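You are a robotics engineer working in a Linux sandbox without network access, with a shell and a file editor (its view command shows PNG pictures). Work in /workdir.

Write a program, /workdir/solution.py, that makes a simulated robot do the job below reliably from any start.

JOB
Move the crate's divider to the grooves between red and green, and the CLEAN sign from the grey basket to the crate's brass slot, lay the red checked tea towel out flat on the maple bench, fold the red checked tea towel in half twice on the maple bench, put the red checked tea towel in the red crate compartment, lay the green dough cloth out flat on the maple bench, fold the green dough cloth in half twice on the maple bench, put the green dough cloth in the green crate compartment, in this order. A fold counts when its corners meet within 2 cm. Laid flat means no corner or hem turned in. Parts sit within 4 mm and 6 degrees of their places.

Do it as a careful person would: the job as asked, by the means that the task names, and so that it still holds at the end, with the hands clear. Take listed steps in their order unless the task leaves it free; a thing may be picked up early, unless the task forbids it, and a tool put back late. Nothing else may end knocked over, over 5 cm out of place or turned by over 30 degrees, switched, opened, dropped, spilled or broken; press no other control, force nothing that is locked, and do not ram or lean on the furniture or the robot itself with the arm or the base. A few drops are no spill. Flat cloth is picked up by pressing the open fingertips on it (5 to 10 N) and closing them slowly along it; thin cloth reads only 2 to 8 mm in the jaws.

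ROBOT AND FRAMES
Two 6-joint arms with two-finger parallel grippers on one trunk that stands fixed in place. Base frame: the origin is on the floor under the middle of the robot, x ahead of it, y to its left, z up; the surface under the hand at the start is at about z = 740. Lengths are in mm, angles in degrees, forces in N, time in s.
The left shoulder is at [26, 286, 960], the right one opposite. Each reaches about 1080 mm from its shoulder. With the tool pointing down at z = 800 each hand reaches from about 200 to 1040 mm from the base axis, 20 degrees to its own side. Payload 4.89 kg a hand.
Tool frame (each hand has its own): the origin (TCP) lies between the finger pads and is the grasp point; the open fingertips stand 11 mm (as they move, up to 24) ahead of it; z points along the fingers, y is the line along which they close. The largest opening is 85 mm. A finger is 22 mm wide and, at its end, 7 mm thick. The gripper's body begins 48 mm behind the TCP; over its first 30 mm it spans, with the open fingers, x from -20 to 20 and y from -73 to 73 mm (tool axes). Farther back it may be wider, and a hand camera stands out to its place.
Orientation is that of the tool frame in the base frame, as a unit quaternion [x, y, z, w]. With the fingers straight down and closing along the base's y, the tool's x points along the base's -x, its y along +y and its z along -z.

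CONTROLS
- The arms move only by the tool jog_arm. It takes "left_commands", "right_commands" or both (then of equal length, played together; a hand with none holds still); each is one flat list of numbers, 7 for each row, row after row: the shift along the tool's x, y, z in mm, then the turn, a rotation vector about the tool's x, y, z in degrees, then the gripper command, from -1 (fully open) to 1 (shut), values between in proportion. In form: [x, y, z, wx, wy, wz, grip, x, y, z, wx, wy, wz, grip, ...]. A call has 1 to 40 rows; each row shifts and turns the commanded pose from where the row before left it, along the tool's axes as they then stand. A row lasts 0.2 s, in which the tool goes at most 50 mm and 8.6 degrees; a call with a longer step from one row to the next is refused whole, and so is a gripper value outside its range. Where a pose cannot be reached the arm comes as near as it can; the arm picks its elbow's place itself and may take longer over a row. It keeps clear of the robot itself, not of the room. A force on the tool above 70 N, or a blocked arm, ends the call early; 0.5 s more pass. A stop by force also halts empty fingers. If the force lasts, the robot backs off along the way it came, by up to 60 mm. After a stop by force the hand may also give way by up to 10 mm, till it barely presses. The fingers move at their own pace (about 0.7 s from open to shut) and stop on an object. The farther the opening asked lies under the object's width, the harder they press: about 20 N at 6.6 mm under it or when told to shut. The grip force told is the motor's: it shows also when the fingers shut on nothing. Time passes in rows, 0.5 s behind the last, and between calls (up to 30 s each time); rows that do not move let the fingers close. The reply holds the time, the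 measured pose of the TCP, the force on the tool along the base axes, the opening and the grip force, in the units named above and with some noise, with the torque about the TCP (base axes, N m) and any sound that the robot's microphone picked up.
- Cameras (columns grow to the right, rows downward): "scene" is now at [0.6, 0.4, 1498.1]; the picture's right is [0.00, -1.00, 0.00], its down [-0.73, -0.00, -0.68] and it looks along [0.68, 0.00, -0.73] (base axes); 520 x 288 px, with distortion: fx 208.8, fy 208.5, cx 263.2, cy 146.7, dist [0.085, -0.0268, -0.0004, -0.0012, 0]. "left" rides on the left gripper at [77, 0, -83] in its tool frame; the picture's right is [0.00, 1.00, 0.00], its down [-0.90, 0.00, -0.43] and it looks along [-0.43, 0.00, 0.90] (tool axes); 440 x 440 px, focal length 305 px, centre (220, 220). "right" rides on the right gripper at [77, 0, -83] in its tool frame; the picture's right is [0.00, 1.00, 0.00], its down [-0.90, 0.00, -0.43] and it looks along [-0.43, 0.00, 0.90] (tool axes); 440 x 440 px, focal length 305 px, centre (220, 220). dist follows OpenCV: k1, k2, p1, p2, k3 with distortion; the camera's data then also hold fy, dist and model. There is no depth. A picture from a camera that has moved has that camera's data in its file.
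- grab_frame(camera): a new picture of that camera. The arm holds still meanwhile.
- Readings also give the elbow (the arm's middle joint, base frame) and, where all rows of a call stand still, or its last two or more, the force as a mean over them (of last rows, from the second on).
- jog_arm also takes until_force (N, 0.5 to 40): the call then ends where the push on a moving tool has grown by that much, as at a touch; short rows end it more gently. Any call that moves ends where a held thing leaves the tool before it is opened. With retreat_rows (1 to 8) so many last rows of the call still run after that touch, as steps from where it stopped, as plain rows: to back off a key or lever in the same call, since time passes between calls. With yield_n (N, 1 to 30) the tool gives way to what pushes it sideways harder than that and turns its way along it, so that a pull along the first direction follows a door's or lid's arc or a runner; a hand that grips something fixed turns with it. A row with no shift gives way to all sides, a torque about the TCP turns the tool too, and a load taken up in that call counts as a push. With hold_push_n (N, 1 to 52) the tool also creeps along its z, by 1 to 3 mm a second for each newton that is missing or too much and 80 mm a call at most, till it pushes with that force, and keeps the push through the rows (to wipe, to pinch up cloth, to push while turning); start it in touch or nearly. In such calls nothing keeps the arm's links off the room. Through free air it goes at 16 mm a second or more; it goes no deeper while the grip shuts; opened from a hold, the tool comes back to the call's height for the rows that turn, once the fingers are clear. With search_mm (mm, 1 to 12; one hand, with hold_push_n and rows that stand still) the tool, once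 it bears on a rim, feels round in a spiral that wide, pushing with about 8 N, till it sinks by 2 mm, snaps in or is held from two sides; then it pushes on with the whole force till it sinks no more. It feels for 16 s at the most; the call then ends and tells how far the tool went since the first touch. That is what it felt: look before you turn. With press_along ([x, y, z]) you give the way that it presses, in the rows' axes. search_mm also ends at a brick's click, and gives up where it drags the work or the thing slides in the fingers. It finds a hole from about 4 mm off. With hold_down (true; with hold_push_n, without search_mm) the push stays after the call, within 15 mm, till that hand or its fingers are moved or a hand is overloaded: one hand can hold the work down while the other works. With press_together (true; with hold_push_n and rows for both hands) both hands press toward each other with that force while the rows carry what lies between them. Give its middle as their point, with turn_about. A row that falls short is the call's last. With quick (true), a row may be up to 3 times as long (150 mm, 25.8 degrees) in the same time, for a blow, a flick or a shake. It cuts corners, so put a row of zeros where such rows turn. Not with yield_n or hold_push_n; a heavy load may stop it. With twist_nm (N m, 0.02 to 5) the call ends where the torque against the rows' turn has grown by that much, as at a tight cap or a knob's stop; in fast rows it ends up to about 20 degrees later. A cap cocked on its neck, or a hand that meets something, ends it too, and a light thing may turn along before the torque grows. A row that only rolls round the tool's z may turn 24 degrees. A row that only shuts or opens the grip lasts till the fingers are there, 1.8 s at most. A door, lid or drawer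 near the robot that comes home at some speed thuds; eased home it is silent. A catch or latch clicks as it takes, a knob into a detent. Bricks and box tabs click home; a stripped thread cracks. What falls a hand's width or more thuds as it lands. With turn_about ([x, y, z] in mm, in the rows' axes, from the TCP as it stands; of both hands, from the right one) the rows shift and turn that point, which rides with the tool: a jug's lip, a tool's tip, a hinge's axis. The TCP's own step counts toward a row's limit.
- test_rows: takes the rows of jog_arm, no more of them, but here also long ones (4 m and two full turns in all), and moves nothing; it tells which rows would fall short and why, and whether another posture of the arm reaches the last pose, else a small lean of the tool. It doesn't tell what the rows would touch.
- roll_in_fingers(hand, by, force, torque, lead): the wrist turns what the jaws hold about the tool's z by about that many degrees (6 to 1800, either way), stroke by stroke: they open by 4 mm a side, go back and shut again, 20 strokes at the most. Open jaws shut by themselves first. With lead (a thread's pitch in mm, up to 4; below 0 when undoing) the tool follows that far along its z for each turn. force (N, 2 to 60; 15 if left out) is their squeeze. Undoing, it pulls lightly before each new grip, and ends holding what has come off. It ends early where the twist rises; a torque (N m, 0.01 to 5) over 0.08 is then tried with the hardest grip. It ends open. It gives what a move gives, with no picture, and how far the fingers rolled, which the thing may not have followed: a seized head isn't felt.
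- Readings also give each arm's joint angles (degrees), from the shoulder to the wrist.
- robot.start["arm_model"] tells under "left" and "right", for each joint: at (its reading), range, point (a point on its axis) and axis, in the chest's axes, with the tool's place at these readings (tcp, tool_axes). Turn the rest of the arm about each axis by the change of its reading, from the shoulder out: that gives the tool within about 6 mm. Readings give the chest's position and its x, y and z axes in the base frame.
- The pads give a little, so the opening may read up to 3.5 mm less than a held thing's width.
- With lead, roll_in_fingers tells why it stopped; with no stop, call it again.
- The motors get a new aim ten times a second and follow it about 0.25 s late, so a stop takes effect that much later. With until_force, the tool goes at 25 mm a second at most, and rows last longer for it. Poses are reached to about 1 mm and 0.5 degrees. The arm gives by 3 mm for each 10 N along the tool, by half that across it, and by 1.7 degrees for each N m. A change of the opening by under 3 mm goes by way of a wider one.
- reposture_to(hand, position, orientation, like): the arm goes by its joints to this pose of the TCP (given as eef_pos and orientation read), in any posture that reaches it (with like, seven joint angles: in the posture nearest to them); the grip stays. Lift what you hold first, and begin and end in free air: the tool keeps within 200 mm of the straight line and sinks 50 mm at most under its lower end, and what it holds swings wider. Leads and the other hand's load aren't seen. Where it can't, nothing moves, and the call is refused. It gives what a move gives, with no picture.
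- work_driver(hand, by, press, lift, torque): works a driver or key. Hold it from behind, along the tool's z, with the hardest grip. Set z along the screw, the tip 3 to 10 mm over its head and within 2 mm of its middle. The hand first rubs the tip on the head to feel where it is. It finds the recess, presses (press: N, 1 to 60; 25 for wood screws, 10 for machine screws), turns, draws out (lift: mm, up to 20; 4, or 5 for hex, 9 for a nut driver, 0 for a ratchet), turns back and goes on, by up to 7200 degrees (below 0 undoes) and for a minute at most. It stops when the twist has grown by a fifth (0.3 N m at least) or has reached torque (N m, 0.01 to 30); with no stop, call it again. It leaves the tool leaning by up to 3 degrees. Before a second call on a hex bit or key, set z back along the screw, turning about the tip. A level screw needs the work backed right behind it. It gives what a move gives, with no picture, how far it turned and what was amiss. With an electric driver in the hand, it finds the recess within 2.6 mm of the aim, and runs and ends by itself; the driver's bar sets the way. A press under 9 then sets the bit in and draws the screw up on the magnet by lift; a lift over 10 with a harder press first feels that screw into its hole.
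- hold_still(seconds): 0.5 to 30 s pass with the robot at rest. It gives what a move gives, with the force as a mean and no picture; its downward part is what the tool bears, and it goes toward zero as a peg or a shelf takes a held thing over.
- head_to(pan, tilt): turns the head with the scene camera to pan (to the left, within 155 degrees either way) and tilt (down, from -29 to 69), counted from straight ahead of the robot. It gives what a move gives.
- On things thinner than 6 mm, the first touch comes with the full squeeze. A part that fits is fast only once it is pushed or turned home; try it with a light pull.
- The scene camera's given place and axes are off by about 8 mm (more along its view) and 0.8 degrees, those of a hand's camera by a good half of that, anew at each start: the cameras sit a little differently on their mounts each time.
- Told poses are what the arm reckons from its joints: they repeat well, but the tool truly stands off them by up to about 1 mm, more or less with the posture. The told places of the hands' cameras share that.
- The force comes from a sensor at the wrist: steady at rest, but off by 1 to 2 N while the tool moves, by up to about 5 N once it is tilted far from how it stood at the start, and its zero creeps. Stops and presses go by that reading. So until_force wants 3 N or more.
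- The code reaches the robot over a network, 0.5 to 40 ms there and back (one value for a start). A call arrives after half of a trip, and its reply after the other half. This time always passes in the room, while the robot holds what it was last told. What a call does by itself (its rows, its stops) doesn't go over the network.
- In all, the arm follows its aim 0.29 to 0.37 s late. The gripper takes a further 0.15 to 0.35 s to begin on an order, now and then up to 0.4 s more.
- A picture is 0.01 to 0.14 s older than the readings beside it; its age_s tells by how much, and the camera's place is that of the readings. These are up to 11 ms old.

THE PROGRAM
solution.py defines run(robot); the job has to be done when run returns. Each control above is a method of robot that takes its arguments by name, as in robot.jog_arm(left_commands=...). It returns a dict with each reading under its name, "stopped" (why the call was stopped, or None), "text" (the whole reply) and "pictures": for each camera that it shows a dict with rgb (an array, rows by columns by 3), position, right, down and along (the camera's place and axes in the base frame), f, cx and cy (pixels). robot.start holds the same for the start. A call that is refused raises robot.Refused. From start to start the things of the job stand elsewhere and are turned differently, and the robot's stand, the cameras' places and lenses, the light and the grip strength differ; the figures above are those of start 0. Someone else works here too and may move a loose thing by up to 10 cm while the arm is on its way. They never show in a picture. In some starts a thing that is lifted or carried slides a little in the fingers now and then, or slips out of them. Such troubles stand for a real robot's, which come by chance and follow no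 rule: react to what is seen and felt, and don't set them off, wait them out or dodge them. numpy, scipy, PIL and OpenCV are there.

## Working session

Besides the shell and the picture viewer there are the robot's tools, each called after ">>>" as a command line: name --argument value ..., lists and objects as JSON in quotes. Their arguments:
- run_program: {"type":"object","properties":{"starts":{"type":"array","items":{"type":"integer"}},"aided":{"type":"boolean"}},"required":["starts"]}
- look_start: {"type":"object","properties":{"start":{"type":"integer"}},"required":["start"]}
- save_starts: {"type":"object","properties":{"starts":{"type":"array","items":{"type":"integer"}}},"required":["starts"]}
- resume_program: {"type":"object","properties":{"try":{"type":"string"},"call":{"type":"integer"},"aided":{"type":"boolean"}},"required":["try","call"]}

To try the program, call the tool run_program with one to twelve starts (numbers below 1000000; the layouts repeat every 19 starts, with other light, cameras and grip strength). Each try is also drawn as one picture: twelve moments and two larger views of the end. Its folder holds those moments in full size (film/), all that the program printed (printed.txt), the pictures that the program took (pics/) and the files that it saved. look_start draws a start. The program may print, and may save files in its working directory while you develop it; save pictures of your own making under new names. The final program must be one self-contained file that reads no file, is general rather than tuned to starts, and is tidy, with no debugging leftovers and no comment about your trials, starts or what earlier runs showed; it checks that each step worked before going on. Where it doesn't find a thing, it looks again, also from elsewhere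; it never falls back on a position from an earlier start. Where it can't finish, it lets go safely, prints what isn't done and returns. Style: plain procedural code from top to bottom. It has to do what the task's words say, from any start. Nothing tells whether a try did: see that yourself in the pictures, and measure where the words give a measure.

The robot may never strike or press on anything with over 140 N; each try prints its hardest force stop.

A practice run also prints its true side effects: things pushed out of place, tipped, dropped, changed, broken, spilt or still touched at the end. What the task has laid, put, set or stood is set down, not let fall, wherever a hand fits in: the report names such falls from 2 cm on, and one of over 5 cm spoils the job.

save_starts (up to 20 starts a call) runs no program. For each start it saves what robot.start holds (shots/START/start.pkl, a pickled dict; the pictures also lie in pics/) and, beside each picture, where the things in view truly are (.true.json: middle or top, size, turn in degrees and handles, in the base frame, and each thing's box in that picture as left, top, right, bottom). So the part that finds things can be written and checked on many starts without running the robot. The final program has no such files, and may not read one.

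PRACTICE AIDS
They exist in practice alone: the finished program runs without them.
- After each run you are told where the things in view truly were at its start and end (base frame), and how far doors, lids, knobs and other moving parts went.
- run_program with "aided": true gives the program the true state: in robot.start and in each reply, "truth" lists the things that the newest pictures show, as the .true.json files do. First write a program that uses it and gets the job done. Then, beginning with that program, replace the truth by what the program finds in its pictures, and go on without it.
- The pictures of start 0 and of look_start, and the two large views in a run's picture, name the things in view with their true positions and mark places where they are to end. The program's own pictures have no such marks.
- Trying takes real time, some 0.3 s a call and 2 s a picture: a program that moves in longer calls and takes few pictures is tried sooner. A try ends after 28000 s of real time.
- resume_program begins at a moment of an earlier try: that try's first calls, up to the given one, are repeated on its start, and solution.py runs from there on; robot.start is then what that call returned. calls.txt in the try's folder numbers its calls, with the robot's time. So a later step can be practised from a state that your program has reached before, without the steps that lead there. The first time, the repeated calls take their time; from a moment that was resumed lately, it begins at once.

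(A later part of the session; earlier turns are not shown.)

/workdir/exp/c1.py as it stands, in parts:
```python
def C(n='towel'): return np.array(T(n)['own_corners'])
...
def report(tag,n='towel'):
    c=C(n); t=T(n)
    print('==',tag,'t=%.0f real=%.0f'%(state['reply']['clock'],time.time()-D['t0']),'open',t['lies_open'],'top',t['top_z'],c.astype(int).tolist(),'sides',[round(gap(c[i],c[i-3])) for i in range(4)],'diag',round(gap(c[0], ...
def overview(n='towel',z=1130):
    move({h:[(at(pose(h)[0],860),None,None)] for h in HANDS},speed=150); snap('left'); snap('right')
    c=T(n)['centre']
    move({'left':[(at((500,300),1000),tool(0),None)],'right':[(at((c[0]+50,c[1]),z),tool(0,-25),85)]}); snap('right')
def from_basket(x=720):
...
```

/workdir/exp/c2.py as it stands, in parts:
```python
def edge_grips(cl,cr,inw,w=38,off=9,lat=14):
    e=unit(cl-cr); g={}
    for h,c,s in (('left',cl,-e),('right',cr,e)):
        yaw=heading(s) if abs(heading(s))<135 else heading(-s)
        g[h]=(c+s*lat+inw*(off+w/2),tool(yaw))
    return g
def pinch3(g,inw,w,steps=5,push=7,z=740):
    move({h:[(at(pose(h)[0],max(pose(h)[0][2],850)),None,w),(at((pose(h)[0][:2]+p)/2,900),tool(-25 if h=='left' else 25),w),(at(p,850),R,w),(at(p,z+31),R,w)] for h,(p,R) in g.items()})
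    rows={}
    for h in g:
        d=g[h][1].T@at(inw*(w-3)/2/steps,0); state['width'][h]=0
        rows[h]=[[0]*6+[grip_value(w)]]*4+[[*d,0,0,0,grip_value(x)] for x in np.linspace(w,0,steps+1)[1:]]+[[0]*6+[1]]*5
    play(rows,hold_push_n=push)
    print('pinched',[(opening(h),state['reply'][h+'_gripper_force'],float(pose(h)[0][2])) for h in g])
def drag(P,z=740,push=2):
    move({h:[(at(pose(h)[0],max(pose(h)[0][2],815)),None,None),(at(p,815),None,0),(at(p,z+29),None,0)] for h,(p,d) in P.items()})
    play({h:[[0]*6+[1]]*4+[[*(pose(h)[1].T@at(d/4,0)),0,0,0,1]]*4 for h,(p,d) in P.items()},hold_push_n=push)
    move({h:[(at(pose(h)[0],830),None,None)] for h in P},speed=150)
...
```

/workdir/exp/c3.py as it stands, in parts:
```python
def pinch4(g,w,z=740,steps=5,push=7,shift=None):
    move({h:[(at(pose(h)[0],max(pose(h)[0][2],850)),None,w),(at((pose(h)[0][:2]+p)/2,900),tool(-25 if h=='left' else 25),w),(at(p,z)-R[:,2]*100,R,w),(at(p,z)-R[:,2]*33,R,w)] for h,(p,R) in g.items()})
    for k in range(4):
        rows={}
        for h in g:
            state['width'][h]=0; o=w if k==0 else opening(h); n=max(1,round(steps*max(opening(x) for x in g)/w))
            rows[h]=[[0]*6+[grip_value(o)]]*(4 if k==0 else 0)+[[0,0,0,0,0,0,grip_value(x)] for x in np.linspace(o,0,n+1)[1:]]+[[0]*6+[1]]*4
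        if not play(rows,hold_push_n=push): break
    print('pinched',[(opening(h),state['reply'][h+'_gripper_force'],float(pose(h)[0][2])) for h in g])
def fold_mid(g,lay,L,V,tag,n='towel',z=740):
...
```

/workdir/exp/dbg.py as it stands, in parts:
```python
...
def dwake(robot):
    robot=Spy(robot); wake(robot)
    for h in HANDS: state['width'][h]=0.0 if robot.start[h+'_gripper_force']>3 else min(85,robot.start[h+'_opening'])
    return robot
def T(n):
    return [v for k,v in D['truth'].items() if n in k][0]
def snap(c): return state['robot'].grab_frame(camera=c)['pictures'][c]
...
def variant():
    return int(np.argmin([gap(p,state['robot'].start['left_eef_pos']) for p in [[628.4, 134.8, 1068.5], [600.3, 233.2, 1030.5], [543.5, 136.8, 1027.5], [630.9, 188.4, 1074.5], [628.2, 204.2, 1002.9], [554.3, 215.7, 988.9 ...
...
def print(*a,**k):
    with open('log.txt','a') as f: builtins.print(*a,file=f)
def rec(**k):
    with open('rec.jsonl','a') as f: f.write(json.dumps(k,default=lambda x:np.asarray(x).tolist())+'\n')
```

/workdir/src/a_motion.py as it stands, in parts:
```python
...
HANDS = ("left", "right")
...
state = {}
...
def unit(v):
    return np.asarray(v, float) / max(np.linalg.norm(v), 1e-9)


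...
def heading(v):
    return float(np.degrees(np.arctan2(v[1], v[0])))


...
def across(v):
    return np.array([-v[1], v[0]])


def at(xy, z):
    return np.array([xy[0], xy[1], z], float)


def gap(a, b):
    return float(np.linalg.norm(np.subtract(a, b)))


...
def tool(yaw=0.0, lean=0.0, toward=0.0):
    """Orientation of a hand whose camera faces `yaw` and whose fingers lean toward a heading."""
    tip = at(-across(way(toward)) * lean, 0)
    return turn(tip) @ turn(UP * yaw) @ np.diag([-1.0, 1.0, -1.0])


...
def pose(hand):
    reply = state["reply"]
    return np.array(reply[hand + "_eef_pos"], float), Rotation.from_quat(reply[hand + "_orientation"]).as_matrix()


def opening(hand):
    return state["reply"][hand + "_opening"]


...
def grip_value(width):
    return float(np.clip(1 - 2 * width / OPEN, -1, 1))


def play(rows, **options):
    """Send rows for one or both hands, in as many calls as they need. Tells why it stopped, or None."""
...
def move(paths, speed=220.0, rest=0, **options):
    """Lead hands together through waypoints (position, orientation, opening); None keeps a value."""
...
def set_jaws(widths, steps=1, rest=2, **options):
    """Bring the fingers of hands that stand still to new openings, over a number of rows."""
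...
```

View /workdir/v/m.png

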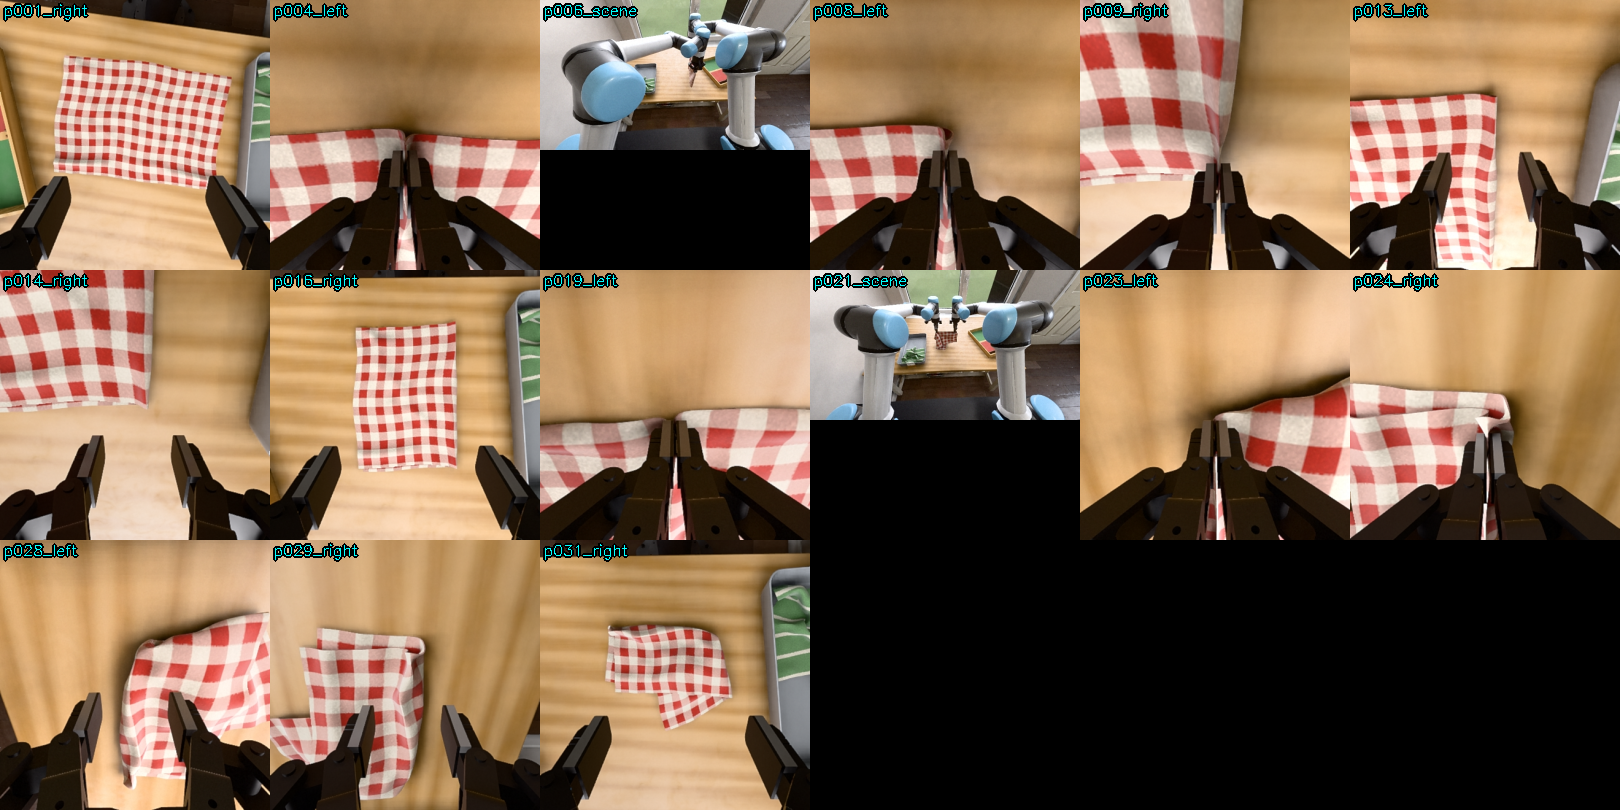

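```bash
cd /workdir && cat >> exp/c3.py <<'EOF'
def squeeze(hs,w,steps,push,pre=4):
    for k in range(5):
        rows={}
        for h in hs:
            state['width'][h]=0; o=w if k==0 else opening(h); n=max(1,round(steps*max(opening(x) for x in hs)/w))
            rows[h]=[[0]*6+[grip_value(o)]]*(pre if k==0 else 0)+[[0,0,0,0,0,0,grip_value(x)] for x in np.linspace(o,0,n+1)[1:]]+[[0]*6+[1]]*3
        if not play(rows,hold_push_n=push): break
    return k
EOF
cat > exp/e9.py <<'EOF'
def run(robot):
    robot=dwake(robot); v=variant(); V=dict(tilt=0,h=14,open=45)
    from_basket(730)
    c=C()[:,:2]; inw=across(unit(c[0]-c[3])); g=edge_grips(c[0],c[3],inw); pinch3(g,inw,38)
    d=gap(g['left'][0],g['right'][0])/2
    def both(*pts): return {h:[(at((x,-55+s*d),z),tool(-90*s),None) for x,z in pts] for h,s in (('left',1),('right',-1))}
    move(both((560,950),(470,1070)),speed=180)
    move(both((480,1020),(720,810),(755,795),(750,[785,778,770][v%3])),speed=150)
    set_jaws({h:60 for h in HANDS},rest=0); overview(z=1080); report('flat')
    if T('towel')['lies_open']<.85: return
    c=C()[:,:2]; a=(c[1]+c[2])/2; b=(c[0]+c[3])/2; e=unit(b-a); lay=across(e); k=[6,11][v%2]; a=a-lay*k; b=b-lay*k
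    fold_mid({'left':(a+e*14,tool(heading(e))),'right':(b-e*14,tool(heading(e)))},lay,209,V,'fold1')
    S=[(w,p,s) for w in (38,52,70) for p in (4,9,18) for s in (5,14)]
    rng=np.random.default_rng(v//3); rng.shuffle(S)
    for w,p,s in S[(v%3)*6:(v%3)*6+6]:
        c0=C(); c=c0[:,:2]; a=c.mean(0); e=across(unit(c[0]+c[3]-c[1]-c[2])); lay=across(e); b=a+e*205
        g={'left':(b-e*12,tool(heading(-e))),'right':(a+e*10,tool(heading(e)))}
        if pose('left')[0][2]>900: move({h:[(at((pose(h)[0][:2]+q)/2,900),tool(-25 if h=='left' else 25),w)] for h,(q,R) in g.items()})
        move({h:[(at(q,800),R,w),(at(q,773-(w-38)*.2),R,w)] for h,(q,R) in g.items()})
        k=squeeze(HANDS,w,s,p); snap('right')
        o=[(opening(h),state['reply'][h+'_gripper_force'],float(pose(h)[0][2])) for h in g]; c1=C()
        move({h:[(at(q,795),R,None)] for h,(q,R) in g.items()},speed=100); snap('right'); c2=C()
        rec(w=w,p=p,s=s,k=k,o=o,c0=c0,c1=c1,c2=c2,o2=[opening(h) for h in g])
        move({h:[(at(q,768),R,None)] for h,(q,R) in g.items()},speed=100)
        set_jaws({h:w for h in g},rest=0)
        m=a+e*100
        move({h:[(at(pose(h)[0],830),None,None),(at(m-lay*s*125+e*s*-60,830),tool(-20*s),0)] for h,s in (('left',-1),('right',1))})
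        snap('left'); snap('right'); c=C()[:,:2]; L=(gap(c[0],c[1])+gap(c[2],c[3]))/2
        drag({h:(m-lay*s*(L/2-14)+e*s*-60,-lay*s*((294-L)/2+6)) for h,s in (('left',-1),('right',1))},z=742)
        snap('left'); snap('right')
    overview(z=1030)
EOF
cat src/a_motion.py exp/dbg.py exp/c1.py exp/c2.py exp/c3.py exp/e9.py > solution.py
```

```text
(no output)
```

>>> run_program --starts '[0,19,38,57,76,95,114,133,152,171,190,209]' --aided true

```text
start 0: the program ran to its end; ended at 234 s after 138 calls; force stops 0; side effects: none; picture: runs/012_start0/film.png
truly, at the start (base frame, mm): linen crate middle [734.0, -473.0, 765.0], turned 109.0 degrees; crate divider middle [576.0, -529.0, 779.0], turned 109.0 degrees; clean sign middle [436.0, 289.0, 781.0], turned -86.0 degrees; red checked tea towel middle [717.0, 308.0, 759.0], its own corners [[808.0, 422.0, 746.0], [613.0, 412.0, 768.0], [653.0, 195.0, 747.0], [811.0, 207.0, 749.0]], 32% lying open; maple bench top [810.0, -10.0, 740.0], turned 90.0 degrees; red crate compartment top [641.0, -506.0, 746.0], turned 109.0 degrees; green dough cloth middle [545.0, 298.0, 758.0], its own corners [[617.0, 385.0, 767.0], [445.0, 386.0, 753.0], [459.0, 193.0, 745.0], [645.0, 208.0, 745.0]], 45% lying open; green crate compartment top [827.0, -440.0, 746.0], turned 109.0 degrees; grey wash basket middle [629.0, 302.0, 767.0], turned -86.0 degrees
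truly, at the end (base frame, mm): linen crate middle [734.0, -473.0, 765.0], turned 109.0 degrees; crate divider middle [576.0, -529.0, 779.0], turned 109.0 degrees; clean sign middle [436.0, 289.0, 781.0], turned -86.0 degrees; red checked tea towel middle [640.0, -13.0, 742.0], its own corners [[817.0, -82.0, 741.0], [524.0, -123.0, 742.0], [498.0, -126.0, 744.0], [789.0, -114.0, 742.0]], 54% lying open; maple bench top [810.0, -10.0, 740.0], turned 90.0 degrees; green dough cloth middle [548.0, 297.0, 757.0], its own corners [[643.0, 390.0, 745.0], [445.0, 386.0, 753.0], [460.0, 193.0, 745.0], [657.0, 210.0, 745.0]], 49% lying open; grey wash basket middle [629.0, 302.0, 767.0], turned -86.0 degrees

start 19: the program ran to its end; ended at 243 s after 136 calls; force stops 0; side effects: none; picture: runs/012_start19/film.png
truly, at the start (base frame, mm): linen crate middle [734.0, -473.0, 765.0], turned 109.0 degrees; crate divider middle [576.0, -529.0, 779.0], turned 109.0 degrees; clean sign middle [436.0, 289.0, 781.0], turned -86.0 degrees; red checked tea towel middle [717.0, 308.0, 759.0], its own corners [[808.0, 422.0, 746.0], [613.0, 412.0, 768.0], [653.0, 195.0, 747.0], [811.0, 207.0, 749.0]], 32% lying open; maple bench top [810.0, -10.0, 740.0], turned 90.0 degrees; red crate compartment top [641.0, -506.0, 746.0], turned 109.0 degrees; green dough cloth middle [545.0, 298.0, 758.0], its own corners [[617.0, 385.0, 767.0], [445.0, 386.0, 753.0], [459.0, 193.0, 745.0], [645.0, 208.0, 745.0]], 45% lying open; green crate compartment top [827.0, -440.0, 746.0], turned 109.0 degrees; grey wash basket middle [629.0, 302.0, 767.0], turned -86.0 degrees
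truly, at the end (base frame, mm): linen crate middle [734.0, -473.0, 765.0], turned 109.0 degrees; clean sign middle [436.0, 289.0, 781.0], turned -86.0 degrees; red checked tea towel middle [585.0, -22.0, 746.0], its own corners [[723.0, -133.0, 741.0], [496.0, -136.0, 744.0], [471.0, -112.0, 746.0], [663.0, -139.0, 742.0]], 45% lying open; maple bench top [810.0, -10.0, 740.0], turned 90.0 degrees; green dough cloth middle [547.0, 298.0, 758.0], its own corners [[638.0, 391.0, 745.0], [445.0, 386.0, 753.0], [459.0, 193.0, 745.0], [655.0, 212.0, 745.0]], 49% lying open; grey wash basket middle [629.0, 302.0, 767.0], turned -86.0 degrees

start 38: the program ran to its end; ended at 249 s after 138 calls; force stops 0; side effects: none; picture: runs/012_start38/film.png
truly, at the start (base frame, mm): linen crate middle [734.0, -473.0, 765.0], turned 109.0 degrees; crate divider middle [576.0, -529.0, 779.0], turned 109.0 degrees; clean sign middle [436.0, 289.0, 781.0], turned -86.0 degrees; red checked tea towel middle [717.0, 308.0, 759.0], its own corners [[808.0, 422.0, 746.0], [613.0, 412.0, 768.0], [653.0, 195.0, 747.0], [811.0, 207.0, 749.0]], 32% lying open; maple bench top [810.0, -10.0, 740.0], turned 90.0 degrees; red crate compartment top [641.0, -506.0, 746.0], turned 109.0 degrees; green dough cloth middle [545.0, 298.0, 758.0], its own corners [[617.0, 385.0, 767.0], [445.0, 386.0, 753.0], [459.0, 193.0, 745.0], [645.0, 208.0, 745.0]], 45% lying open; grey wash basket middle [629.0, 302.0, 767.0], turned -86.0 degrees
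truly, at the end (base frame, mm): linen crate middle [734.0, -473.0, 765.0], turned 109.0 degrees; clean sign middle [436.0, 289.0, 781.0], turned -86.0 degrees; red checked tea towel middle [588.0, -21.0, 745.0], its own corners [[717.0, -127.0, 741.0], [471.0, -121.0, 742.0], [476.0, -134.0, 745.0], [704.0, -138.0, 743.0]], 48% lying open; maple bench top [810.0, -10.0, 740.0], turned 90.0 degrees; green dough cloth middle [547.0, 297.0, 758.0], its own corners [[638.0, 390.0, 745.0], [445.0, 386.0, 753.0], [459.0, 193.0, 745.0], [656.0, 210.0, 745.0]], 49% lying open; grey wash basket middle [629.0, 302.0, 767.0], turned -86.0 degrees

start 57: the program ran to its end; ended at 256 s after 139 calls; force stops 0; side effects: none; picture: runs/012_start57/film.png
truly, at the start (base frame, mm): linen crate middle [734.0, -473.0, 765.0], turned 109.0 degrees; crate divider middle [576.0, -529.0, 779.0], turned 109.0 degrees; clean sign middle [436.0, 289.0, 781.0], turned -86.0 degrees; red checked tea towel middle [717.0, 308.0, 759.0], its own corners [[808.0, 422.0, 746.0], [613.0, 412.0, 768.0], [653.0, 195.0, 747.0], [811.0, 207.0, 749.0]], 32% lying open; maple bench top [810.0, -10.0, 740.0], turned 90.0 degrees; red crate compartment top [641.0, -506.0, 746.0], turned 109.0 degrees; green dough cloth middle [545.0, 298.0, 758.0], its own corners [[617.0, 385.0, 767.0], [445.0, 386.0, 753.0], [459.0, 193.0, 745.0], [645.0, 208.0, 745.0]], 45% lying open; green crate compartment top [827.0, -440.0, 746.0], turned 109.0 degrees; grey wash basket middle [629.0, 302.0, 767.0], turned -86.0 degrees
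truly, at the end (base frame, mm): linen crate middle [734.0, -473.0, 765.0], turned 109.0 degrees; clean sign middle [436.0, 289.0, 781.0], turned -86.0 degrees; red checked tea towel middle [576.0, -20.0, 746.0], its own corners [[700.0, -149.0, 741.0], [462.0, -129.0, 744.0], [442.0, -101.0, 748.0], [674.0, -132.0, 744.0]], 48% lying open; maple bench top [810.0, -10.0, 740.0], turned 90.0 degrees; green dough cloth middle [548.0, 297.0, 758.0], its own corners [[643.0, 389.0, 745.0], [445.0, 386.0, 753.0], [460.0, 193.0, 745.0], [656.0, 209.0, 745.0]], 49% lying open; grey wash basket middle [629.0, 302.0, 767.0], turned -86.0 degrees

start 76: the program ran to its end; ended at 253 s after 140 calls; force stops 0; side effects: none; picture: runs/012_start76/film.png
truly, at the start (base frame, mm): linen crate middle [734.0, -473.0, 765.0], turned 109.0 degrees; crate divider middle [576.0, -529.0, 779.0], turned 109.0 degrees; clean sign middle [436.0, 289.0, 781.0], turned -86.0 degrees; red checked tea towel middle [717.0, 308.0, 759.0], its own corners [[808.0, 422.0, 746.0], [613.0, 412.0, 768.0], [653.0, 195.0, 747.0], [811.0, 207.0, 749.0]], 32% lying open; maple bench top [810.0, -10.0, 740.0], turned 90.0 degrees; red crate compartment top [641.0, -506.0, 746.0], turned 109.0 degrees; green dough cloth middle [545.0, 298.0, 758.0], its own corners [[617.0, 385.0, 767.0], [445.0, 386.0, 753.0], [459.0, 193.0, 745.0], [645.0, 208.0, 745.0]], 45% lying open; green crate compartment top [827.0, -440.0, 746.0], turned 109.0 degrees; grey wash basket middle [629.0, 302.0, 767.0], turned -86.0 degrees
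truly, at the end (base frame, mm): linen crate middle [734.0, -473.0, 765.0], turned 109.0 degrees; clean sign middle [436.0, 289.0, 781.0], turned -86.0 degrees; red checked tea towel middle [589.0, -6.0, 744.0], its own corners [[742.0, -113.0, 741.0], [459.0, -96.0, 742.0], [446.0, -96.0, 745.0], [675.0, -135.0, 741.0]], 51% lying open; maple bench top [810.0, -10.0, 740.0], turned 90.0 degrees; green dough cloth middle [548.0, 297.0, 758.0], its own corners [[641.0, 390.0, 745.0], [445.0, 386.0, 753.0], [460.0, 193.0, 745.0], [656.0, 210.0, 745.0]], 49% lying open; grey wash basket middle [629.0, 302.0, 767.0], turned -86.0 degrees

start 95: the program ran to its end; ended at 263 s after 137 calls; force stops 0; side effects: none; picture: runs/012_start95/film.png
truly, at the start (base frame, mm): linen crate middle [734.0, -473.0, 765.0], turned 109.0 degrees; crate divider middle [576.0, -529.0, 779.0], turned 109.0 degrees; clean sign middle [436.0, 290.0, 781.0], turned -86.0 degrees; red checked tea towel middle [717.0, 308.0, 759.0], its own corners [[808.0, 423.0, 746.0], [613.0, 412.0, 768.0], [653.0, 195.0, 747.0], [811.0, 207.0, 749.0]], 32% lying open; maple bench top [810.0, -10.0, 740.0], turned 90.0 degrees; red crate compartment top [641.0, -506.0, 746.0], turned 109.0 degrees; green dough cloth middle [545.0, 298.0, 758.0], its own corners [[617.0, 385.0, 767.0], [445.0, 386.0, 753.0], [459.0, 193.0, 745.0], [645.0, 208.0, 745.0]], 45% lying open; green crate compartment top [828.0, -440.0, 746.0], turned 109.0 degrees; grey wash basket middle [629.0, 302.0, 767.0], turned -86.0 degrees
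truly, at the end (base frame, mm): linen crate middle [734.0, -473.0, 765.0], turned 109.0 degrees; crate divider middle [576.0, -529.0, 779.0], turned 109.0 degrees; clean sign middle [436.0, 290.0, 781.0], turned -86.0 degrees; red checked tea towel middle [656.0, -31.0, 743.0], its own corners [[804.0, -109.0, 741.0], [539.0, -105.0, 741.0], [505.0, -101.0, 743.0], [779.0, -149.0, 741.0]], 47% lying open; maple bench top [810.0, -10.0, 740.0], turned 90.0 degrees; green dough cloth middle [547.0, 298.0, 758.0], its own corners [[634.0, 391.0, 745.0], [445.0, 386.0, 753.0], [459.0, 193.0, 745.0], [657.0, 211.0, 745.0]], 49% lying open; grey wash basket middle [629.0, 302.0, 767.0], turned -86.0 degrees

start 114: the program ran to its end; ended at 239 s after 139 calls; force stops 0; side effects: none; picture: runs/012_start114/film.png
truly, at the start (base frame, mm): linen crate middle [734.0, -473.0, 765.0], turned 109.0 degrees; crate divider middle [576.0, -529.0, 779.0], turned 109.0 degrees; clean sign middle [436.0, 290.0, 781.0], turned -86.0 degrees; red checked tea towel middle [717.0, 308.0, 759.0], its own corners [[808.0, 423.0, 746.0], [613.0, 412.0, 768.0], [653.0, 195.0, 747.0], [811.0, 207.0, 749.0]], 32% lying open; maple bench top [810.0, -10.0, 740.0], turned 90.0 degrees; red crate compartment top [641.0, -506.0, 746.0], turned 109.0 degrees; green dough cloth middle [545.0, 298.0, 758.0], its own corners [[617.0, 385.0, 767.0], [445.0, 386.0, 753.0], [459.0, 193.0, 745.0], [645.0, 208.0, 745.0]], 45% lying open; green crate compartment top [828.0, -440.0, 746.0], turned 109.0 degrees; grey wash basket middle [629.0, 302.0, 767.0], turned -86.0 degrees
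truly, at the end (base frame, mm): linen crate middle [734.0, -473.0, 765.0], turned 109.0 degrees; crate divider middle [576.0, -529.0, 779.0], turned 109.0 degrees; clean sign middle [436.0, 290.0, 781.0], turned -86.0 degrees; red checked tea towel middle [655.0, -15.0, 742.0], its own corners [[826.0, -88.0, 741.0], [533.0, -120.0, 741.0], [523.0, -136.0, 747.0], [812.0, -112.0, 742.0]], 54% lying open; maple bench top [810.0, -10.0, 740.0], turned 90.0 degrees; red crate compartment top [641.0, -506.0, 746.0], turned 109.0 degrees; green dough cloth middle [548.0, 298.0, 758.0], its own corners [[641.0, 392.0, 745.0], [445.0, 386.0, 753.0], [459.0, 193.0, 745.0], [655.0, 210.0, 745.0]], 49% lying open; grey wash basket middle [629.0, 302.0, 767.0], turned -86.0 degrees

start 133: the program ran to its end; ended at 238 s after 138 calls; force stops 0; side effects: none; picture: runs/012_start133/film.png
truly, at the start (base frame, mm): linen crate middle [734.0, -473.0, 765.0], turned 109.0 degrees; crate divider middle [576.0, -529.0, 779.0], turned 109.0 degrees; clean sign middle [436.0, 289.0, 781.0], turned -86.0 degrees; red checked tea towel middle [717.0, 308.0, 759.0], its own corners [[808.0, 422.0, 746.0], [613.0, 412.0, 768.0], [653.0, 195.0, 747.0], [811.0, 207.0, 749.0]], 32% lying open; maple bench top [810.0, -10.0, 740.0], turned 90.0 degrees; red crate compartment top [641.0, -506.0, 746.0], turned 109.0 degrees; green dough cloth middle [545.0, 298.0, 758.0], its own corners [[617.0, 385.0, 767.0], [445.0, 386.0, 753.0], [459.0, 193.0, 745.0], [645.0, 208.0, 745.0]], 45% lying open; green crate compartment top [827.0, -440.0, 746.0], turned 109.0 degrees; grey wash basket middle [629.0, 302.0, 767.0], turned -86.0 degrees
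truly, at the end (base frame, mm): linen crate middle [734.0, -473.0, 765.0], turned 109.0 degrees; crate divider middle [576.0, -529.0, 779.0], turned 109.0 degrees; clean sign middle [436.0, 289.0, 781.0], turned -86.0 degrees; red checked tea towel middle [635.0, -25.0, 743.0], its own corners [[803.0, -120.0, 741.0], [522.0, -140.0, 744.0], [491.0, -117.0, 748.0], [761.0, -129.0, 744.0]], 51% lying open; maple bench top [810.0, -10.0, 740.0], turned 90.0 degrees; green dough cloth middle [547.0, 297.0, 758.0], its own corners [[640.0, 389.0, 745.0], [445.0, 386.0, 753.0], [460.0, 193.0, 745.0], [656.0, 211.0, 745.0]], 49% lying open; grey wash basket middle [629.0, 302.0, 767.0], turned -86.0 degrees

start 152: the program ran to its end; ended at 232 s after 137 calls; force stops 0; side effects: none; picture: runs/012_start152/film.png
truly, at the start (base frame, mm): linen crate middle [734.0, -473.0, 765.0], turned 109.0 degrees; crate divider middle [576.0, -529.0, 779.0], turned 109.0 degrees; clean sign middle [436.0, 289.0, 781.0], turned -86.0 degrees; red checked tea towel middle [717.0, 308.0, 759.0], its own corners [[808.0, 422.0, 746.0], [613.0, 412.0, 768.0], [653.0, 195.0, 747.0], [811.0, 207.0, 749.0]], 32% lying open; maple bench top [810.0, -10.0, 740.0], turned 90.0 degrees; red crate compartment top [641.0, -506.0, 746.0], turned 109.0 degrees; green dough cloth middle [545.0, 298.0, 758.0], its own corners [[617.0, 385.0, 767.0], [445.0, 386.0, 753.0], [459.0, 193.0, 745.0], [645.0, 208.0, 745.0]], 45% lying open; green crate compartment top [827.0, -440.0, 746.0], turned 109.0 degrees; grey wash basket middle [629.0, 302.0, 767.0], turned -86.0 degrees
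truly, at the end (base frame, mm): linen crate middle [734.0, -473.0, 765.0], turned 109.0 degrees; crate divider middle [576.0, -529.0, 779.0], turned 109.0 degrees; clean sign middle [436.0, 289.0, 781.0], turned -86.0 degrees; red checked tea towel middle [658.0, -11.0, 743.0], its own corners [[846.0, -71.0, 741.0], [559.0, -139.0, 743.0], [521.0, -129.0, 745.0], [806.0, -92.0, 743.0]], 53% lying open; maple bench top [810.0, -10.0, 740.0], turned 90.0 degrees; red crate compartment top [641.0, -506.0, 746.0], turned 109.0 degrees; green dough cloth middle [547.0, 297.0, 758.0], its own corners [[636.0, 391.0, 745.0], [445.0, 386.0, 753.0], [459.0, 193.0, 745.0], [656.0, 207.0, 745.0]], 49% lying open; grey wash basket middle [629.0, 302.0, 767.0], turned -86.0 degrees

start 171: the program ran to its end; ended at 244 s after 136 calls; force stops 0; side effects: none; picture: runs/012_start171/film.png
truly, at the start (base frame, mm): linen crate middle [734.0, -473.0, 765.0], turned 109.0 degrees; crate divider middle [576.0, -529.0, 779.0], turned 109.0 degrees; clean sign middle [436.0, 290.0, 781.0], turned -86.0 degrees; red checked tea towel middle [717.0, 308.0, 759.0], its own corners [[808.0, 423.0, 746.0], [613.0, 412.0, 768.0], [653.0, 195.0, 747.0], [811.0, 207.0, 749.0]], 32% lying open; maple bench top [810.0, -10.0, 740.0], turned 90.0 degrees; red crate compartment top [641.0, -506.0, 746.0], turned 109.0 degrees; green dough cloth middle [545.0, 298.0, 758.0], its own corners [[617.0, 385.0, 767.0], [445.0, 386.0, 753.0], [459.0, 193.0, 745.0], [645.0, 208.0, 745.0]], 45% lying open; green crate compartment top [828.0, -440.0, 746.0], turned 109.0 degrees; grey wash basket middle [629.0, 302.0, 767.0], turned -86.0 degrees
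truly, at the end (base frame, mm): linen crate middle [734.0, -473.0, 765.0], turned 109.0 degrees; crate divider middle [576.0, -529.0, 779.0], turned 109.0 degrees; clean sign middle [436.0, 290.0, 781.0], turned -86.0 degrees; red checked tea towel middle [616.0, -19.0, 746.0], its own corners [[754.0, -129.0, 741.0], [585.0, -139.0, 742.0], [522.0, -112.0, 746.0], [730.0, -128.0, 745.0]], 45% lying open; maple bench top [810.0, -10.0, 740.0], turned 90.0 degrees; green dough cloth middle [547.0, 298.0, 758.0], its own corners [[635.0, 395.0, 745.0], [445.0, 386.0, 753.0], [459.0, 193.0, 745.0], [656.0, 210.0, 745.0]], 49% lying open; grey wash basket middle [629.0, 302.0, 767.0], turned -86.0 degrees

start 190: the program ran to its end; ended at 229 s after 137 calls; force stops 0; side effects: none; picture: runs/012_start190/film.png
truly, at the start (base frame, mm): linen crate middle [734.0, -473.0, 765.0], turned 109.0 degrees; crate divider middle [576.0, -529.0, 779.0], turned 109.0 degrees; clean sign middle [436.0, 290.0, 781.0], turned -86.0 degrees; red checked tea towel middle [717.0, 308.0, 759.0], its own corners [[808.0, 423.0, 746.0], [613.0, 412.0, 768.0], [653.0, 195.0, 747.0], [811.0, 207.0, 749.0]], 32% lying open; maple bench top [810.0, -10.0, 740.0], turned 90.0 degrees; red crate compartment top [641.0, -506.0, 746.0], turned 109.0 degrees; green dough cloth middle [545.0, 298.0, 758.0], its own corners [[617.0, 385.0, 767.0], [445.0, 386.0, 753.0], [459.0, 193.0, 745.0], [645.0, 208.0, 745.0]], 45% lying open; green crate compartment top [828.0, -440.0, 746.0], turned 109.0 degrees; grey wash basket middle [629.0, 302.0, 767.0], turned -86.0 degrees
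truly, at the end (base frame, mm): linen crate middle [734.0, -473.0, 765.0], turned 109.0 degrees; crate divider middle [576.0, -529.0, 779.0], turned 109.0 degrees; clean sign middle [436.0, 290.0, 781.0], turned -86.0 degrees; red checked tea towel middle [659.0, -4.0, 743.0], its own corners [[843.0, -43.0, 741.0], [558.0, -117.0, 741.0], [538.0, -141.0, 746.0], [812.0, -98.0, 742.0]], 55% lying open; maple bench top [810.0, -10.0, 740.0], turned 90.0 degrees; red crate compartment top [641.0, -506.0, 746.0], turned 109.0 degrees; green dough cloth middle [548.0, 297.0, 758.0], its own corners [[638.0, 391.0, 745.0], [445.0, 386.0, 753.0], [459.0, 193.0, 745.0], [657.0, 207.0, 745.0]], 50% lying open; grey wash basket middle [629.0, 302.0, 767.0], turned -86.0 degrees

start 209: the program ran to its end; ended at 243 s after 138 calls; force stops 0; side effects: none; picture: runs/012_start209/film.png
truly, at the start (base frame, mm): linen crate middle [734.0, -473.0, 765.0], turned 109.0 degrees; crate divider middle [576.0, -529.0, 779.0], turned 109.0 degrees; clean sign middle [436.0, 289.0, 781.0], turned -86.0 degrees; red checked tea towel middle [717.0, 308.0, 759.0], its own corners [[808.0, 422.0, 746.0], [613.0, 412.0, 768.0], [653.0, 195.0, 747.0], [811.0, 207.0, 749.0]], 32% lying open; maple bench top [810.0, -10.0, 740.0], turned 90.0 degrees; red crate compartment top [641.0, -506.0, 746.0], turned 109.0 degrees; green dough cloth middle [545.0, 298.0, 758.0], its own corners [[617.0, 385.0, 767.0], [445.0, 386.0, 753.0], [459.0, 193.0, 745.0], [645.0, 208.0, 745.0]], 45% lying open; green crate compartment top [827.0, -440.0, 746.0], turned 109.0 degrees; grey wash basket middle [629.0, 302.0, 767.0], turned -86.0 degrees
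truly, at the end (base frame, mm): linen crate middle [734.0, -473.0, 765.0], turned 109.0 degrees; crate divider middle [576.0, -529.0, 779.0], turned 109.0 degrees; clean sign middle [436.0, 290.0, 781.0], turned -86.0 degrees; red checked tea towel middle [700.0, -16.0, 744.0], its own corners [[855.0, -119.0, 741.0], [568.0, -124.0, 744.0], [569.0, -106.0, 753.0], [830.0, -108.0, 745.0]], 48% lying open; maple bench top [810.0, -10.0, 740.0], turned 90.0 degrees; red crate compartment top [641.0, -506.0, 746.0], turned 109.0 degrees; green dough cloth middle [548.0, 298.0, 757.0], its own corners [[649.0, 383.0, 745.0], [444.0, 387.0, 753.0], [459.0, 193.0, 745.0], [658.0, 209.0, 745.0]], 50% lying open; grey wash basket middle [628.0, 304.0, 767.0], turned -86.0 degrees
```

```bash
cd /workdir; grep -h -E "^== (flat|fold1) t" runs/012_*/log.txt | cut -c1-200; cat > exp/an9.py <<'EOF'
import json,glob,numpy as np,sys
R=[]
for f in glob.glob('runs/%s_*/rec.jsonl'%sys.argv[1]):
    for i,l in enumerate(open(f)): r=json.loads(l); r['f']=f.split('/')[1][9:]+':%d'%i; R.append(r)
def L(c): c=np.array(c)[:,:2]; return np.array([np.linalg.norm(c[0]-c[1]),np.linalg.norm(c[2]-c[3])])
for r in sorted(R,key=lambda r:(r['w'],r['p'],r['s'])):
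    c=np.array(r['c0'])
    print(r['w'],r['p'],r['s'],'k',r['k'],'L',r['o'][0][:2],'R',r['o'][1],'prot %d'%((c[2,1]+c[3,1]-c[0,1]-c[1,1])/2),L(r['c0']).astype(int),(L(r['c0'])-L(r['c1'])).astype(int),(L(r['c1'])-L(r['c2'])).astype(int),r['o2'],r['f'])
EOF
python3 exp/an9.py 012
```

```text
== flat t=59 real=145 open 0.99 top 769.0 [[794, 153, 741], [501, 150, 741], [503, -265, 744], [764, -262, 741]] sides [293, 415, 261, 416] diag 509 489
== fold1 t=83 real=189 open 0.53 top 762.0 [[810, -110, 741], [511, -122, 742], [490, -117, 743], [786, -125, 743]] sides [299, 22, 296, 28] diag 320 275
== flat t=62 real=157 open 0.96 top 769.0 [[796, 155, 741], [502, 150, 741], [538, -261, 741], [768, -261, 742]] sides [294, 413, 230, 417] diag 490 490
== fold1 t=83 real=196 open 0.52 top 761.0 [[808, -115, 741], [509, -120, 742], [508, -131, 746], [801, -118, 744]] sides [299, 12, 293, 8] diag 300 292
== flat t=57 real=147 open 0.99 top 750.0 [[792, 155, 741], [501, 149, 741], [505, -267, 743], [795, -261, 742]] sides [291, 416, 290, 416] diag 510 505
== fold1 t=84 real=204 open 0.53 top 758.0 [[814, -134, 741], [517, -151, 745], [498, -125, 749], [792, -125, 745]] sides [298, 32, 294, 24] diag 316 276
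== flat t=57 real=139 open 0.99 top 751.0 [[790, 151, 741], [501, 149, 741], [505, -267, 745], [791, -261, 741]] sides [289, 416, 286, 412] diag 506 502
== fold1 t=78 real=178 open 0.52 top 755.0 [[801, -118, 741], [505, -128, 743], [485, -116, 746], [779, -126, 745]] sides [296, 24, 294, 24] diag 316 274
== flat t=52 real=119 open 0.98 top 752.0 [[786, 151, 741], [499, 150, 741], [505, -266, 748], [789, -256, 741]] sides [287, 416, 284, 407] diag 503 499
== fold1 t=76 real=163 open 0.53 top 758.0 [[796, -141, 741], [497, -141, 741], [482, -117, 750], [773, -122, 744]] sides [299, 30, 291, 30] diag 315 277
== flat t=52 real=112 open 0.99 top 753.0 [[791, 145, 741], [500, 142, 741], [505, -277, 744], [787, -266, 741]] sides [291, 419, 282, 411] diag 510 499
== fold1 t=74 real=155 open 0.53 top 757.0 [[807, -139, 741], [510, -154, 745], [494, -127, 747], [781, -130, 744]] sides [297, 31, 287, 28] diag 313 272
== flat t=54 real=137 open 0.98 top 766.0 [[792, 153, 741], [500, 147, 741], [526, -266, 743], [793, -264, 741]] sides [292, 414, 267, 417] diag 496 505
== fold1 t=77 real=177 open 0.53 top 756.0 [[805, -120, 741], [507, -130, 743], [505, -135, 749], [797, -127, 744]] sides [298, 8, 292, 11] diag 300 290
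== flat t=61 real=158 open 0.98 top 751.0 [[787, 154, 741], [501, 147, 741], [506, -268, 748], [793, -261, 742]] sides [286, 415, 287, 415] diag 507 502
== fold1 t=88 real=208 open 0.53 top 756.0 [[804, -142, 741], [509, -149, 744], [504, -123, 752], [797, -115, 746]] sides [295, 28, 293, 28] diag 301 290
== flat t=62 real=155 open 0.99 top 752.0 [[784, 156, 741], [497, 149, 741], [505, -269, 745], [794, -261, 742]] sides [287, 418, 289, 417] diag 508 506
== fold1 t=90 real=212 open 0.52 top 757.0 [[805, -121, 741], [507, -132, 743], [502, -136, 747], [796, -125, 744]] sides [298, 8, 294, 10] diag 303 289
== flat t=57 real=150 open 0.93 top 770.0 [[773, 154, 742], [500, 150, 741], [503, -263, 745], [764, -262, 741]] sides [273, 413, 261, 416] diag 497 489
== fold1 t=84 real=207 open 0.51 top 767.0 [[801, -147, 741], [504, -146, 744], [488, -119, 750], [779, -123, 744]] sides [297, 32, 291, 33] diag 314 276
== flat t=60 real=140 open 1.0 top 750.0 [[792, 155, 741], [499, 145, 741], [503, -268, 745], [790, -264, 742]] sides [293, 413, 287, 419] diag 512 502
== fold1 t=84 real=183 open 0.53 top 764.0 [[804, -119, 741], [507, -122, 742], [491, -120, 745], [784, -128, 745]] sides [297, 16, 293, 22] diag 313 277
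== flat t=57 real=138 open 0.99 top 749.0 [[800, 162, 741], [507, 159, 741], [510, -259, 742], [799, -248, 741]] sides [293, 418, 289, 410] diag 511 501
== fold1 t=84 real=195 open 0.48 top 759.0 [[800, -96, 741], [528, -123, 754], [504, -114, 751], [793, -112, 749]] sides [274, 26, 289, 19] diag 297 265
38 4 5 k 0 L [1.9, 38.9] R [1.6, 37.3, 766.3] prot -3 [273 289] [ 7 37] [1 1] [1.9, 1.6] 95:0
38 4 5 k 0 L [1.9, 28.6] R [2.4, 38.7, 767.0] prot 17 [297 294] [10 28] [0 8] [1.9, 2.4] 133:0
38 4 5 k 0 L [6.8, 1.7] R [2.4, 18.5, 766.2] prot -17 [290 287] [22 26] [12 11] [2.4, 2.4] 0:4
38 4 5 k 0 L [2.7, 22.8] R [2.4, 18.4, 766.5] prot 22 [280 258] [-3  2] [3 2] [2.4, 2.4] 209:1
38 4 14 k 0 L [3.2, 21.2] R [11.2, 21.7, 764.8] prot -7 [247 235] [20 24] [ 2 -2] [3.2, 11.2] 38:4
38 4 14 k 0 L [7.9, 16.3] R [10.8, 20.9, 766.8] prot -7 [292 281] [32 26] [ 2 12] [2.5, 10.8] 152:5
38 4 14 k 0 L [4.4, 7.3] R [9.6, 31.7, 767.1] prot -17 [297 274] [17 26] [ 5 12] [4.4, 8.8] 190:3
38 4 14 k 1 L [1.9, 36.9] R [8.9, 36.8, 767.0] prot 24 [274 264] [15 14] [2 7] [1.9, 8.4] 57:1
38 9 5 k 0 L [2.4, 38.7] R [4.3, 35.3, 766.1] prot -14 [265 262] [24 29] [11 11] [2.4, 4.3] 95:2
38 9 5 k 0 L [8.8, 7.7] R [2.4, 18.2, 766.6] prot -5 [299 296] [14 34] [-3  5] [2.0, 2.4] 0:0
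38 9 5 k 0 L [6.8, 26.0] R [2.4, 31.1, 765.7] prot -27 [296 272] [14 21] [5 3] [2.4, 2.4] 190:4
38 9 5 k 0 L [2.1, 34.4] R [5.6, 4.5, 766.6] prot -14 [299 287] [35 35] [ 8 11] [2.1, 2.8] 114:4
38 9 14 k 0 L [4.8, 5.5] R [2.2, 22.1, 766.9] prot -5 [241 226] [ 3 10] [0 7] [1.9, 2.2] 76:2
38 9 14 k 0 L [4.8, 28.6] R [1.7, 22.9, 766.0] prot 15 [157 158] [23 20] [-12   0] [3.1, 1.7] 171:4
38 9 14 k 0 L [2.0, 19.8] R [3.6, 19.9, 766.2] prot -16 [295 288] [30 31] [12 13] [2.0, 3.2] 0:2
38 9 14 k 0 L [7.6, 12.7] R [4.0, 3.4, 766.6] prot -2 [294 273] [23 31] [-9 -4] [2.5, 2.5] 152:2
38 18 5 k 0 L [3.0, 20.1] R [7.8, 5.9, 766.6] prot -8 [272 247] [15 20] [9 9] [2.2, 2.2] 76:3
38 18 5 k 0 L [8.8, 4.2] R [7.6, 3.9, 766.0] prot -16 [296 291] [30 31] [6 5] [2.4, 3.2] 0:5
38 18 5 k 0 L [2.2, 22.4] R [7.9, 5.6, 766.6] prot -1 [295 262] [29 27] [6 8] [2.2, 2.5] 152:3
38 18 5 k 0 L [7.6, 4.0] R [11.1, 28.7, 766.3] prot 16 [294 269] [24 23] [-10  -7] [1.9, 10.8] 209:3
38 18 14 k 1 L [2.2, 22.0] R [8.5, 7.7, 766.5] prot -8 [281 251] [19 20] [7 9] [1.9, 2.2] 76:4
38 18 14 k 0 L [7.5, 16.8] R [3.5, 26.3, 767.1] prot 17 [263 263] [32 35] [-2  0] [2.8, 3.5] 19:1
38 18 14 k 0 L [8.3, 22.8] R [2.9, 14.6, 766.3] prot 2 [296 294] [13 30] [-1  4] [2.9, 2.5] 152:0
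38 18 14 k 0 L [3.2, 13.4] R [11.1, 19.9, 766.6] prot 14 [287 261] [23 23] [-3 -2] [2.7, 10.8] 209:5
52 4 5 k 0 L [0.0, 34.0] R [3.2, 12.1, 765.7] prot -15 [262 281] [38 62] [1 1] [0.0, 3.2] 95:5
52 4 5 k 0 L [4.0, 5.7] R [3.2, 3.4, 765.7] prot -4 [298 294] [26 29] [8 8] [3.6, 2.8] 38:0
52 4 5 k 0 L [3.6, 32.2] R [10.4, 26.6, 766.3] prot -14 [298 282] [37 41] [ 6 11] [3.6, 9.6] 190:2
52 4 5 k 0 L [3.8, 10.8] R [10.1, 32.8, 767.4] prot -7 [299 293] [38 43] [ 8 10] [3.5, 9.4] 114:0
52 4 14 k 0 L [4.8, 6.9] R [7.2, 9.5, 770.7] prot 18 [297 287] [32 35] [22 20] [4.8, 4.5] 19:0
52 4 14 k 0 L [3.5, 36.9] R [3.5, 14.1, 766.5] prot 20 [233 229] [35 39] [ 0 -3] [3.5, 3.5] 57:5
52 4 14 k 0 L [8.8, 25.3] R [2.8, 36.1, 767.1] prot -11 [280 276] [41 45] [7 6] [4.5, 2.8] 114:2
52 4 14 k 0 L [3.2, 28.6] R [7.6, 10.8, 767.3] prot 14 [297 270] [40 43] [18 17] [3.2, 4.9] 209:4
52 9 5 k 0 L [10.0, 18.6] R [8.1, 13.0, 767.5] prot -9 [283 248] [27 38] [2 8] [8.9, 3.3] 76:5
52 9 5 k 0 L [4.4, 14.2] R [3.1, 18.0, 766.2] prot 16 [177 171] [41 37] [1 3] [4.0, 3.1] 171:3
52 9 5 k 0 L [4.0, 21.7] R [11.6, 18.9, 765.4] prot -8 [268 257] [39 40] [2 3] [4.0, 11.6] 38:3
52 9 5 k 0 L [2.9, 22.3] R [11.2, 22.6, 766.7] prot -9 [292 283] [35 36] [1 3] [2.9, 10.8] 152:4
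52 9 14 k 0 L [2.7, 21.6] R [4.3, 28.1, 766.1] prot -13 [274 273] [37 42] [8 8] [2.4, 4.3] 95:1
52 9 14 k 0 L [3.5, 29.7] R [3.5, 39.1, 766.8] prot 7 [292 288] [38 43] [7 7] [3.2, 3.5] 133:4
52 9 14 k 1 L [4.0, 21.9] R [12.0, 14.7, 765.5] prot -4 [294 287] [34 37] [0 1] [3.6, 12.0] 38:1
52 9 14 k 0 L [3.2, 4.9] R [4.1, 29.4, 766.7] prot 18 [298 274] [39 42] [4 3] [3.2, 3.5] 209:2
52 18 5 k 0 L [8.4, 18.3] R [3.6, 20.1, 766.3] prot -13 [297 278] [40 50] [6 1] [3.6, 3.6] 0:1
52 18 5 k 0 L [3.2, 31.6] R [10.4, 30.3, 766.0] prot -12 [295 279] [34 40] [ 1 -2] [3.2, 9.6] 190:1
52 18 5 k 0 L [3.2, 36.5] R [3.5, 36.6, 766.2] prot 22 [244 236] [45 46] [-3 -5] [3.2, 3.5] 57:4
52 18 5 k 0 L [3.1, 35.7] R [10.8, 35.4, 766.3] prot -12 [299 291] [40 41] [0 5] [3.1, 10.5] 114:3
52 18 14 k 0 L [7.5, 22.7] R [7.2, 13.6, 769.6] prot 9 [233 208] [28 40] [7 8] [7.2, 4.0] 19:5
52 18 14 k 0 L [3.2, 32.1] R [2.4, 31.5, 765.2] prot -32 [295 274] [27 48] [5 6] [3.2, 2.4] 190:5
52 18 14 k 0 L [6.5, 10.2] R [3.2, 37.1, 766.4] prot 24 [275 263] [43 44] [-2 -2] [1.9, 3.2] 57:2
52 18 14 k 2 L [2.8, 13.2] R [9.4, 35.6, 766.1] prot -16 [293 289] [38 41] [4 9] [2.4, 8.8] 114:5
70 4 5 k 0 L [5.2, 6.9] R [8.0, 39.2, 766.9] prot 18 [249 239] [48 51] [10 11] [5.2, 8.0] 171:1
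70 4 5 k 0 L [3.2, 39.5] R [4.3, 7.3, 767.1] prot 6 [287 286] [59 65] [ 9 11] [3.2, 4.1] 133:5
70 4 5 k 0 L [3.6, 19.9] R [4.0, 19.7, 766.4] prot -16 [292 291] [58 62] [11  9] [3.6, 3.6] 0:3
70 4 5 k 1 L [2.7, 4.4] R [4.9, 4.0, 767.0] prot 25 [297 291] [53 56] [12 13] [2.7, 4.9] 57:0
70 4 14 k 0 L [6.0, 5.1] R [4.0, 26.7, 767.4] prot 9 [292 273] [52 56] [9 8] [5.5, 4.0] 19:3
70 4 14 k 0 L [1.6, 42.0] R [3.5, 6.3, 765.9] prot -17 [266 283] [54 69] [9 7] [1.6, 3.5] 95:4
70 4 14 k 0 L [4.8, 7.5] R [2.7, 43.7, 766.4] prot 12 [152 153] [81 66] [12 13] [4.4, 2.7] 171:5
70 4 14 k 0 L [9.7, 22.6] R [4.3, 3.3, 766.8] prot -4 [298 275] [51 49] [0 2] [9.7, 3.2] 152:1
70 9 5 k 0 L [6.7, 9.5] R [5.9, 4.8, 766.4] prot -5 [273 262] [60 62] [7 6] [4.4, 4.8] 76:1
70 9 5 k 0 L [8.8, 24.2] R [4.0, 27.0, 767.3] prot 9 [269 247] [56 61] [9 7] [3.5, 4.0] 19:4
70 9 5 k 0 L [7.3, 16.8] R [10.8, 37.5, 767.0] prot 7 [287 284] [49 51] [5 4] [4.3, 10.5] 133:3
70 9 5 k 0 L [3.2, 31.4] R [5.2, 3.7, 766.0] prot -6 [298 292] [56 57] [0 6] [3.2, 3.6] 190:0
70 9 14 k 0 L [2.7, 43.9] R [4.8, 5.9, 766.5] prot 21 [299 291] [52 55] [ 8 10] [2.7, 4.8] 171:0
70 9 14 k 0 L [4.1, 5.9] R [6.8, 16.8, 767.9] prot 9 [297 278] [42 53] [12 14] [4.1, 3.5] 133:1
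70 9 14 k 0 L [8.0, 16.4] R [9.2, 19.4, 764.7] prot -10 [262 249] [57 63] [8 8] [7.6, 9.2] 38:5
70 9 14 k 0 L [3.5, 36.3] R [6.5, 3.7, 766.5] prot 22 [262 249] [53 53] [4 3] [3.5, 3.5] 57:3
70 18 5 k 0 L [3.7, 22.5] R [6.7, 8.2, 766.3] prot -3 [297 293] [57 61] [5 7] [3.3, 4.4] 76:0
70 18 5 k 0 L [8.8, 23.3] R [6.5, 7.0, 766.7] prot 12 [291 282] [61 64] [-1  3] [4.0, 4.8] 19:2
70 18 5 k 0 L [5.2, 8.6] R [3.5, 36.0, 766.7] prot -9 [298 290] [59 61] [3 2] [3.1, 2.8] 114:1
70 18 5 k 0 L [5.7, 17.6] R [3.5, 28.9, 766.0] prot 26 [295 293] [37 57] [6 8] [3.5, 3.5] 209:0
70 18 14 k 0 L [6.8, 12.6] R [4.3, 7.9, 765.4] prot -16 [266 282] [61 74] [-4 -7] [1.6, 2.4] 95:3
70 18 14 k 0 L [7.6, 27.1] R [6.3, 24.4, 766.6] prot 16 [213 206] [64 66] [7 9] [3.6, 6.1] 171:2
70 18 14 k 0 L [3.2, 38.4] R [12.4, 33.6, 766.8] prot 6 [295 267] [52 50] [7 8] [3.2, 11.1] 133:2
70 18 14 k 0 L [5.2, 5.6] R [11.2, 21.6, 765.3] prot -7 [291 281] [60 60] [0 0] [4.4, 11.2] 38:2
```

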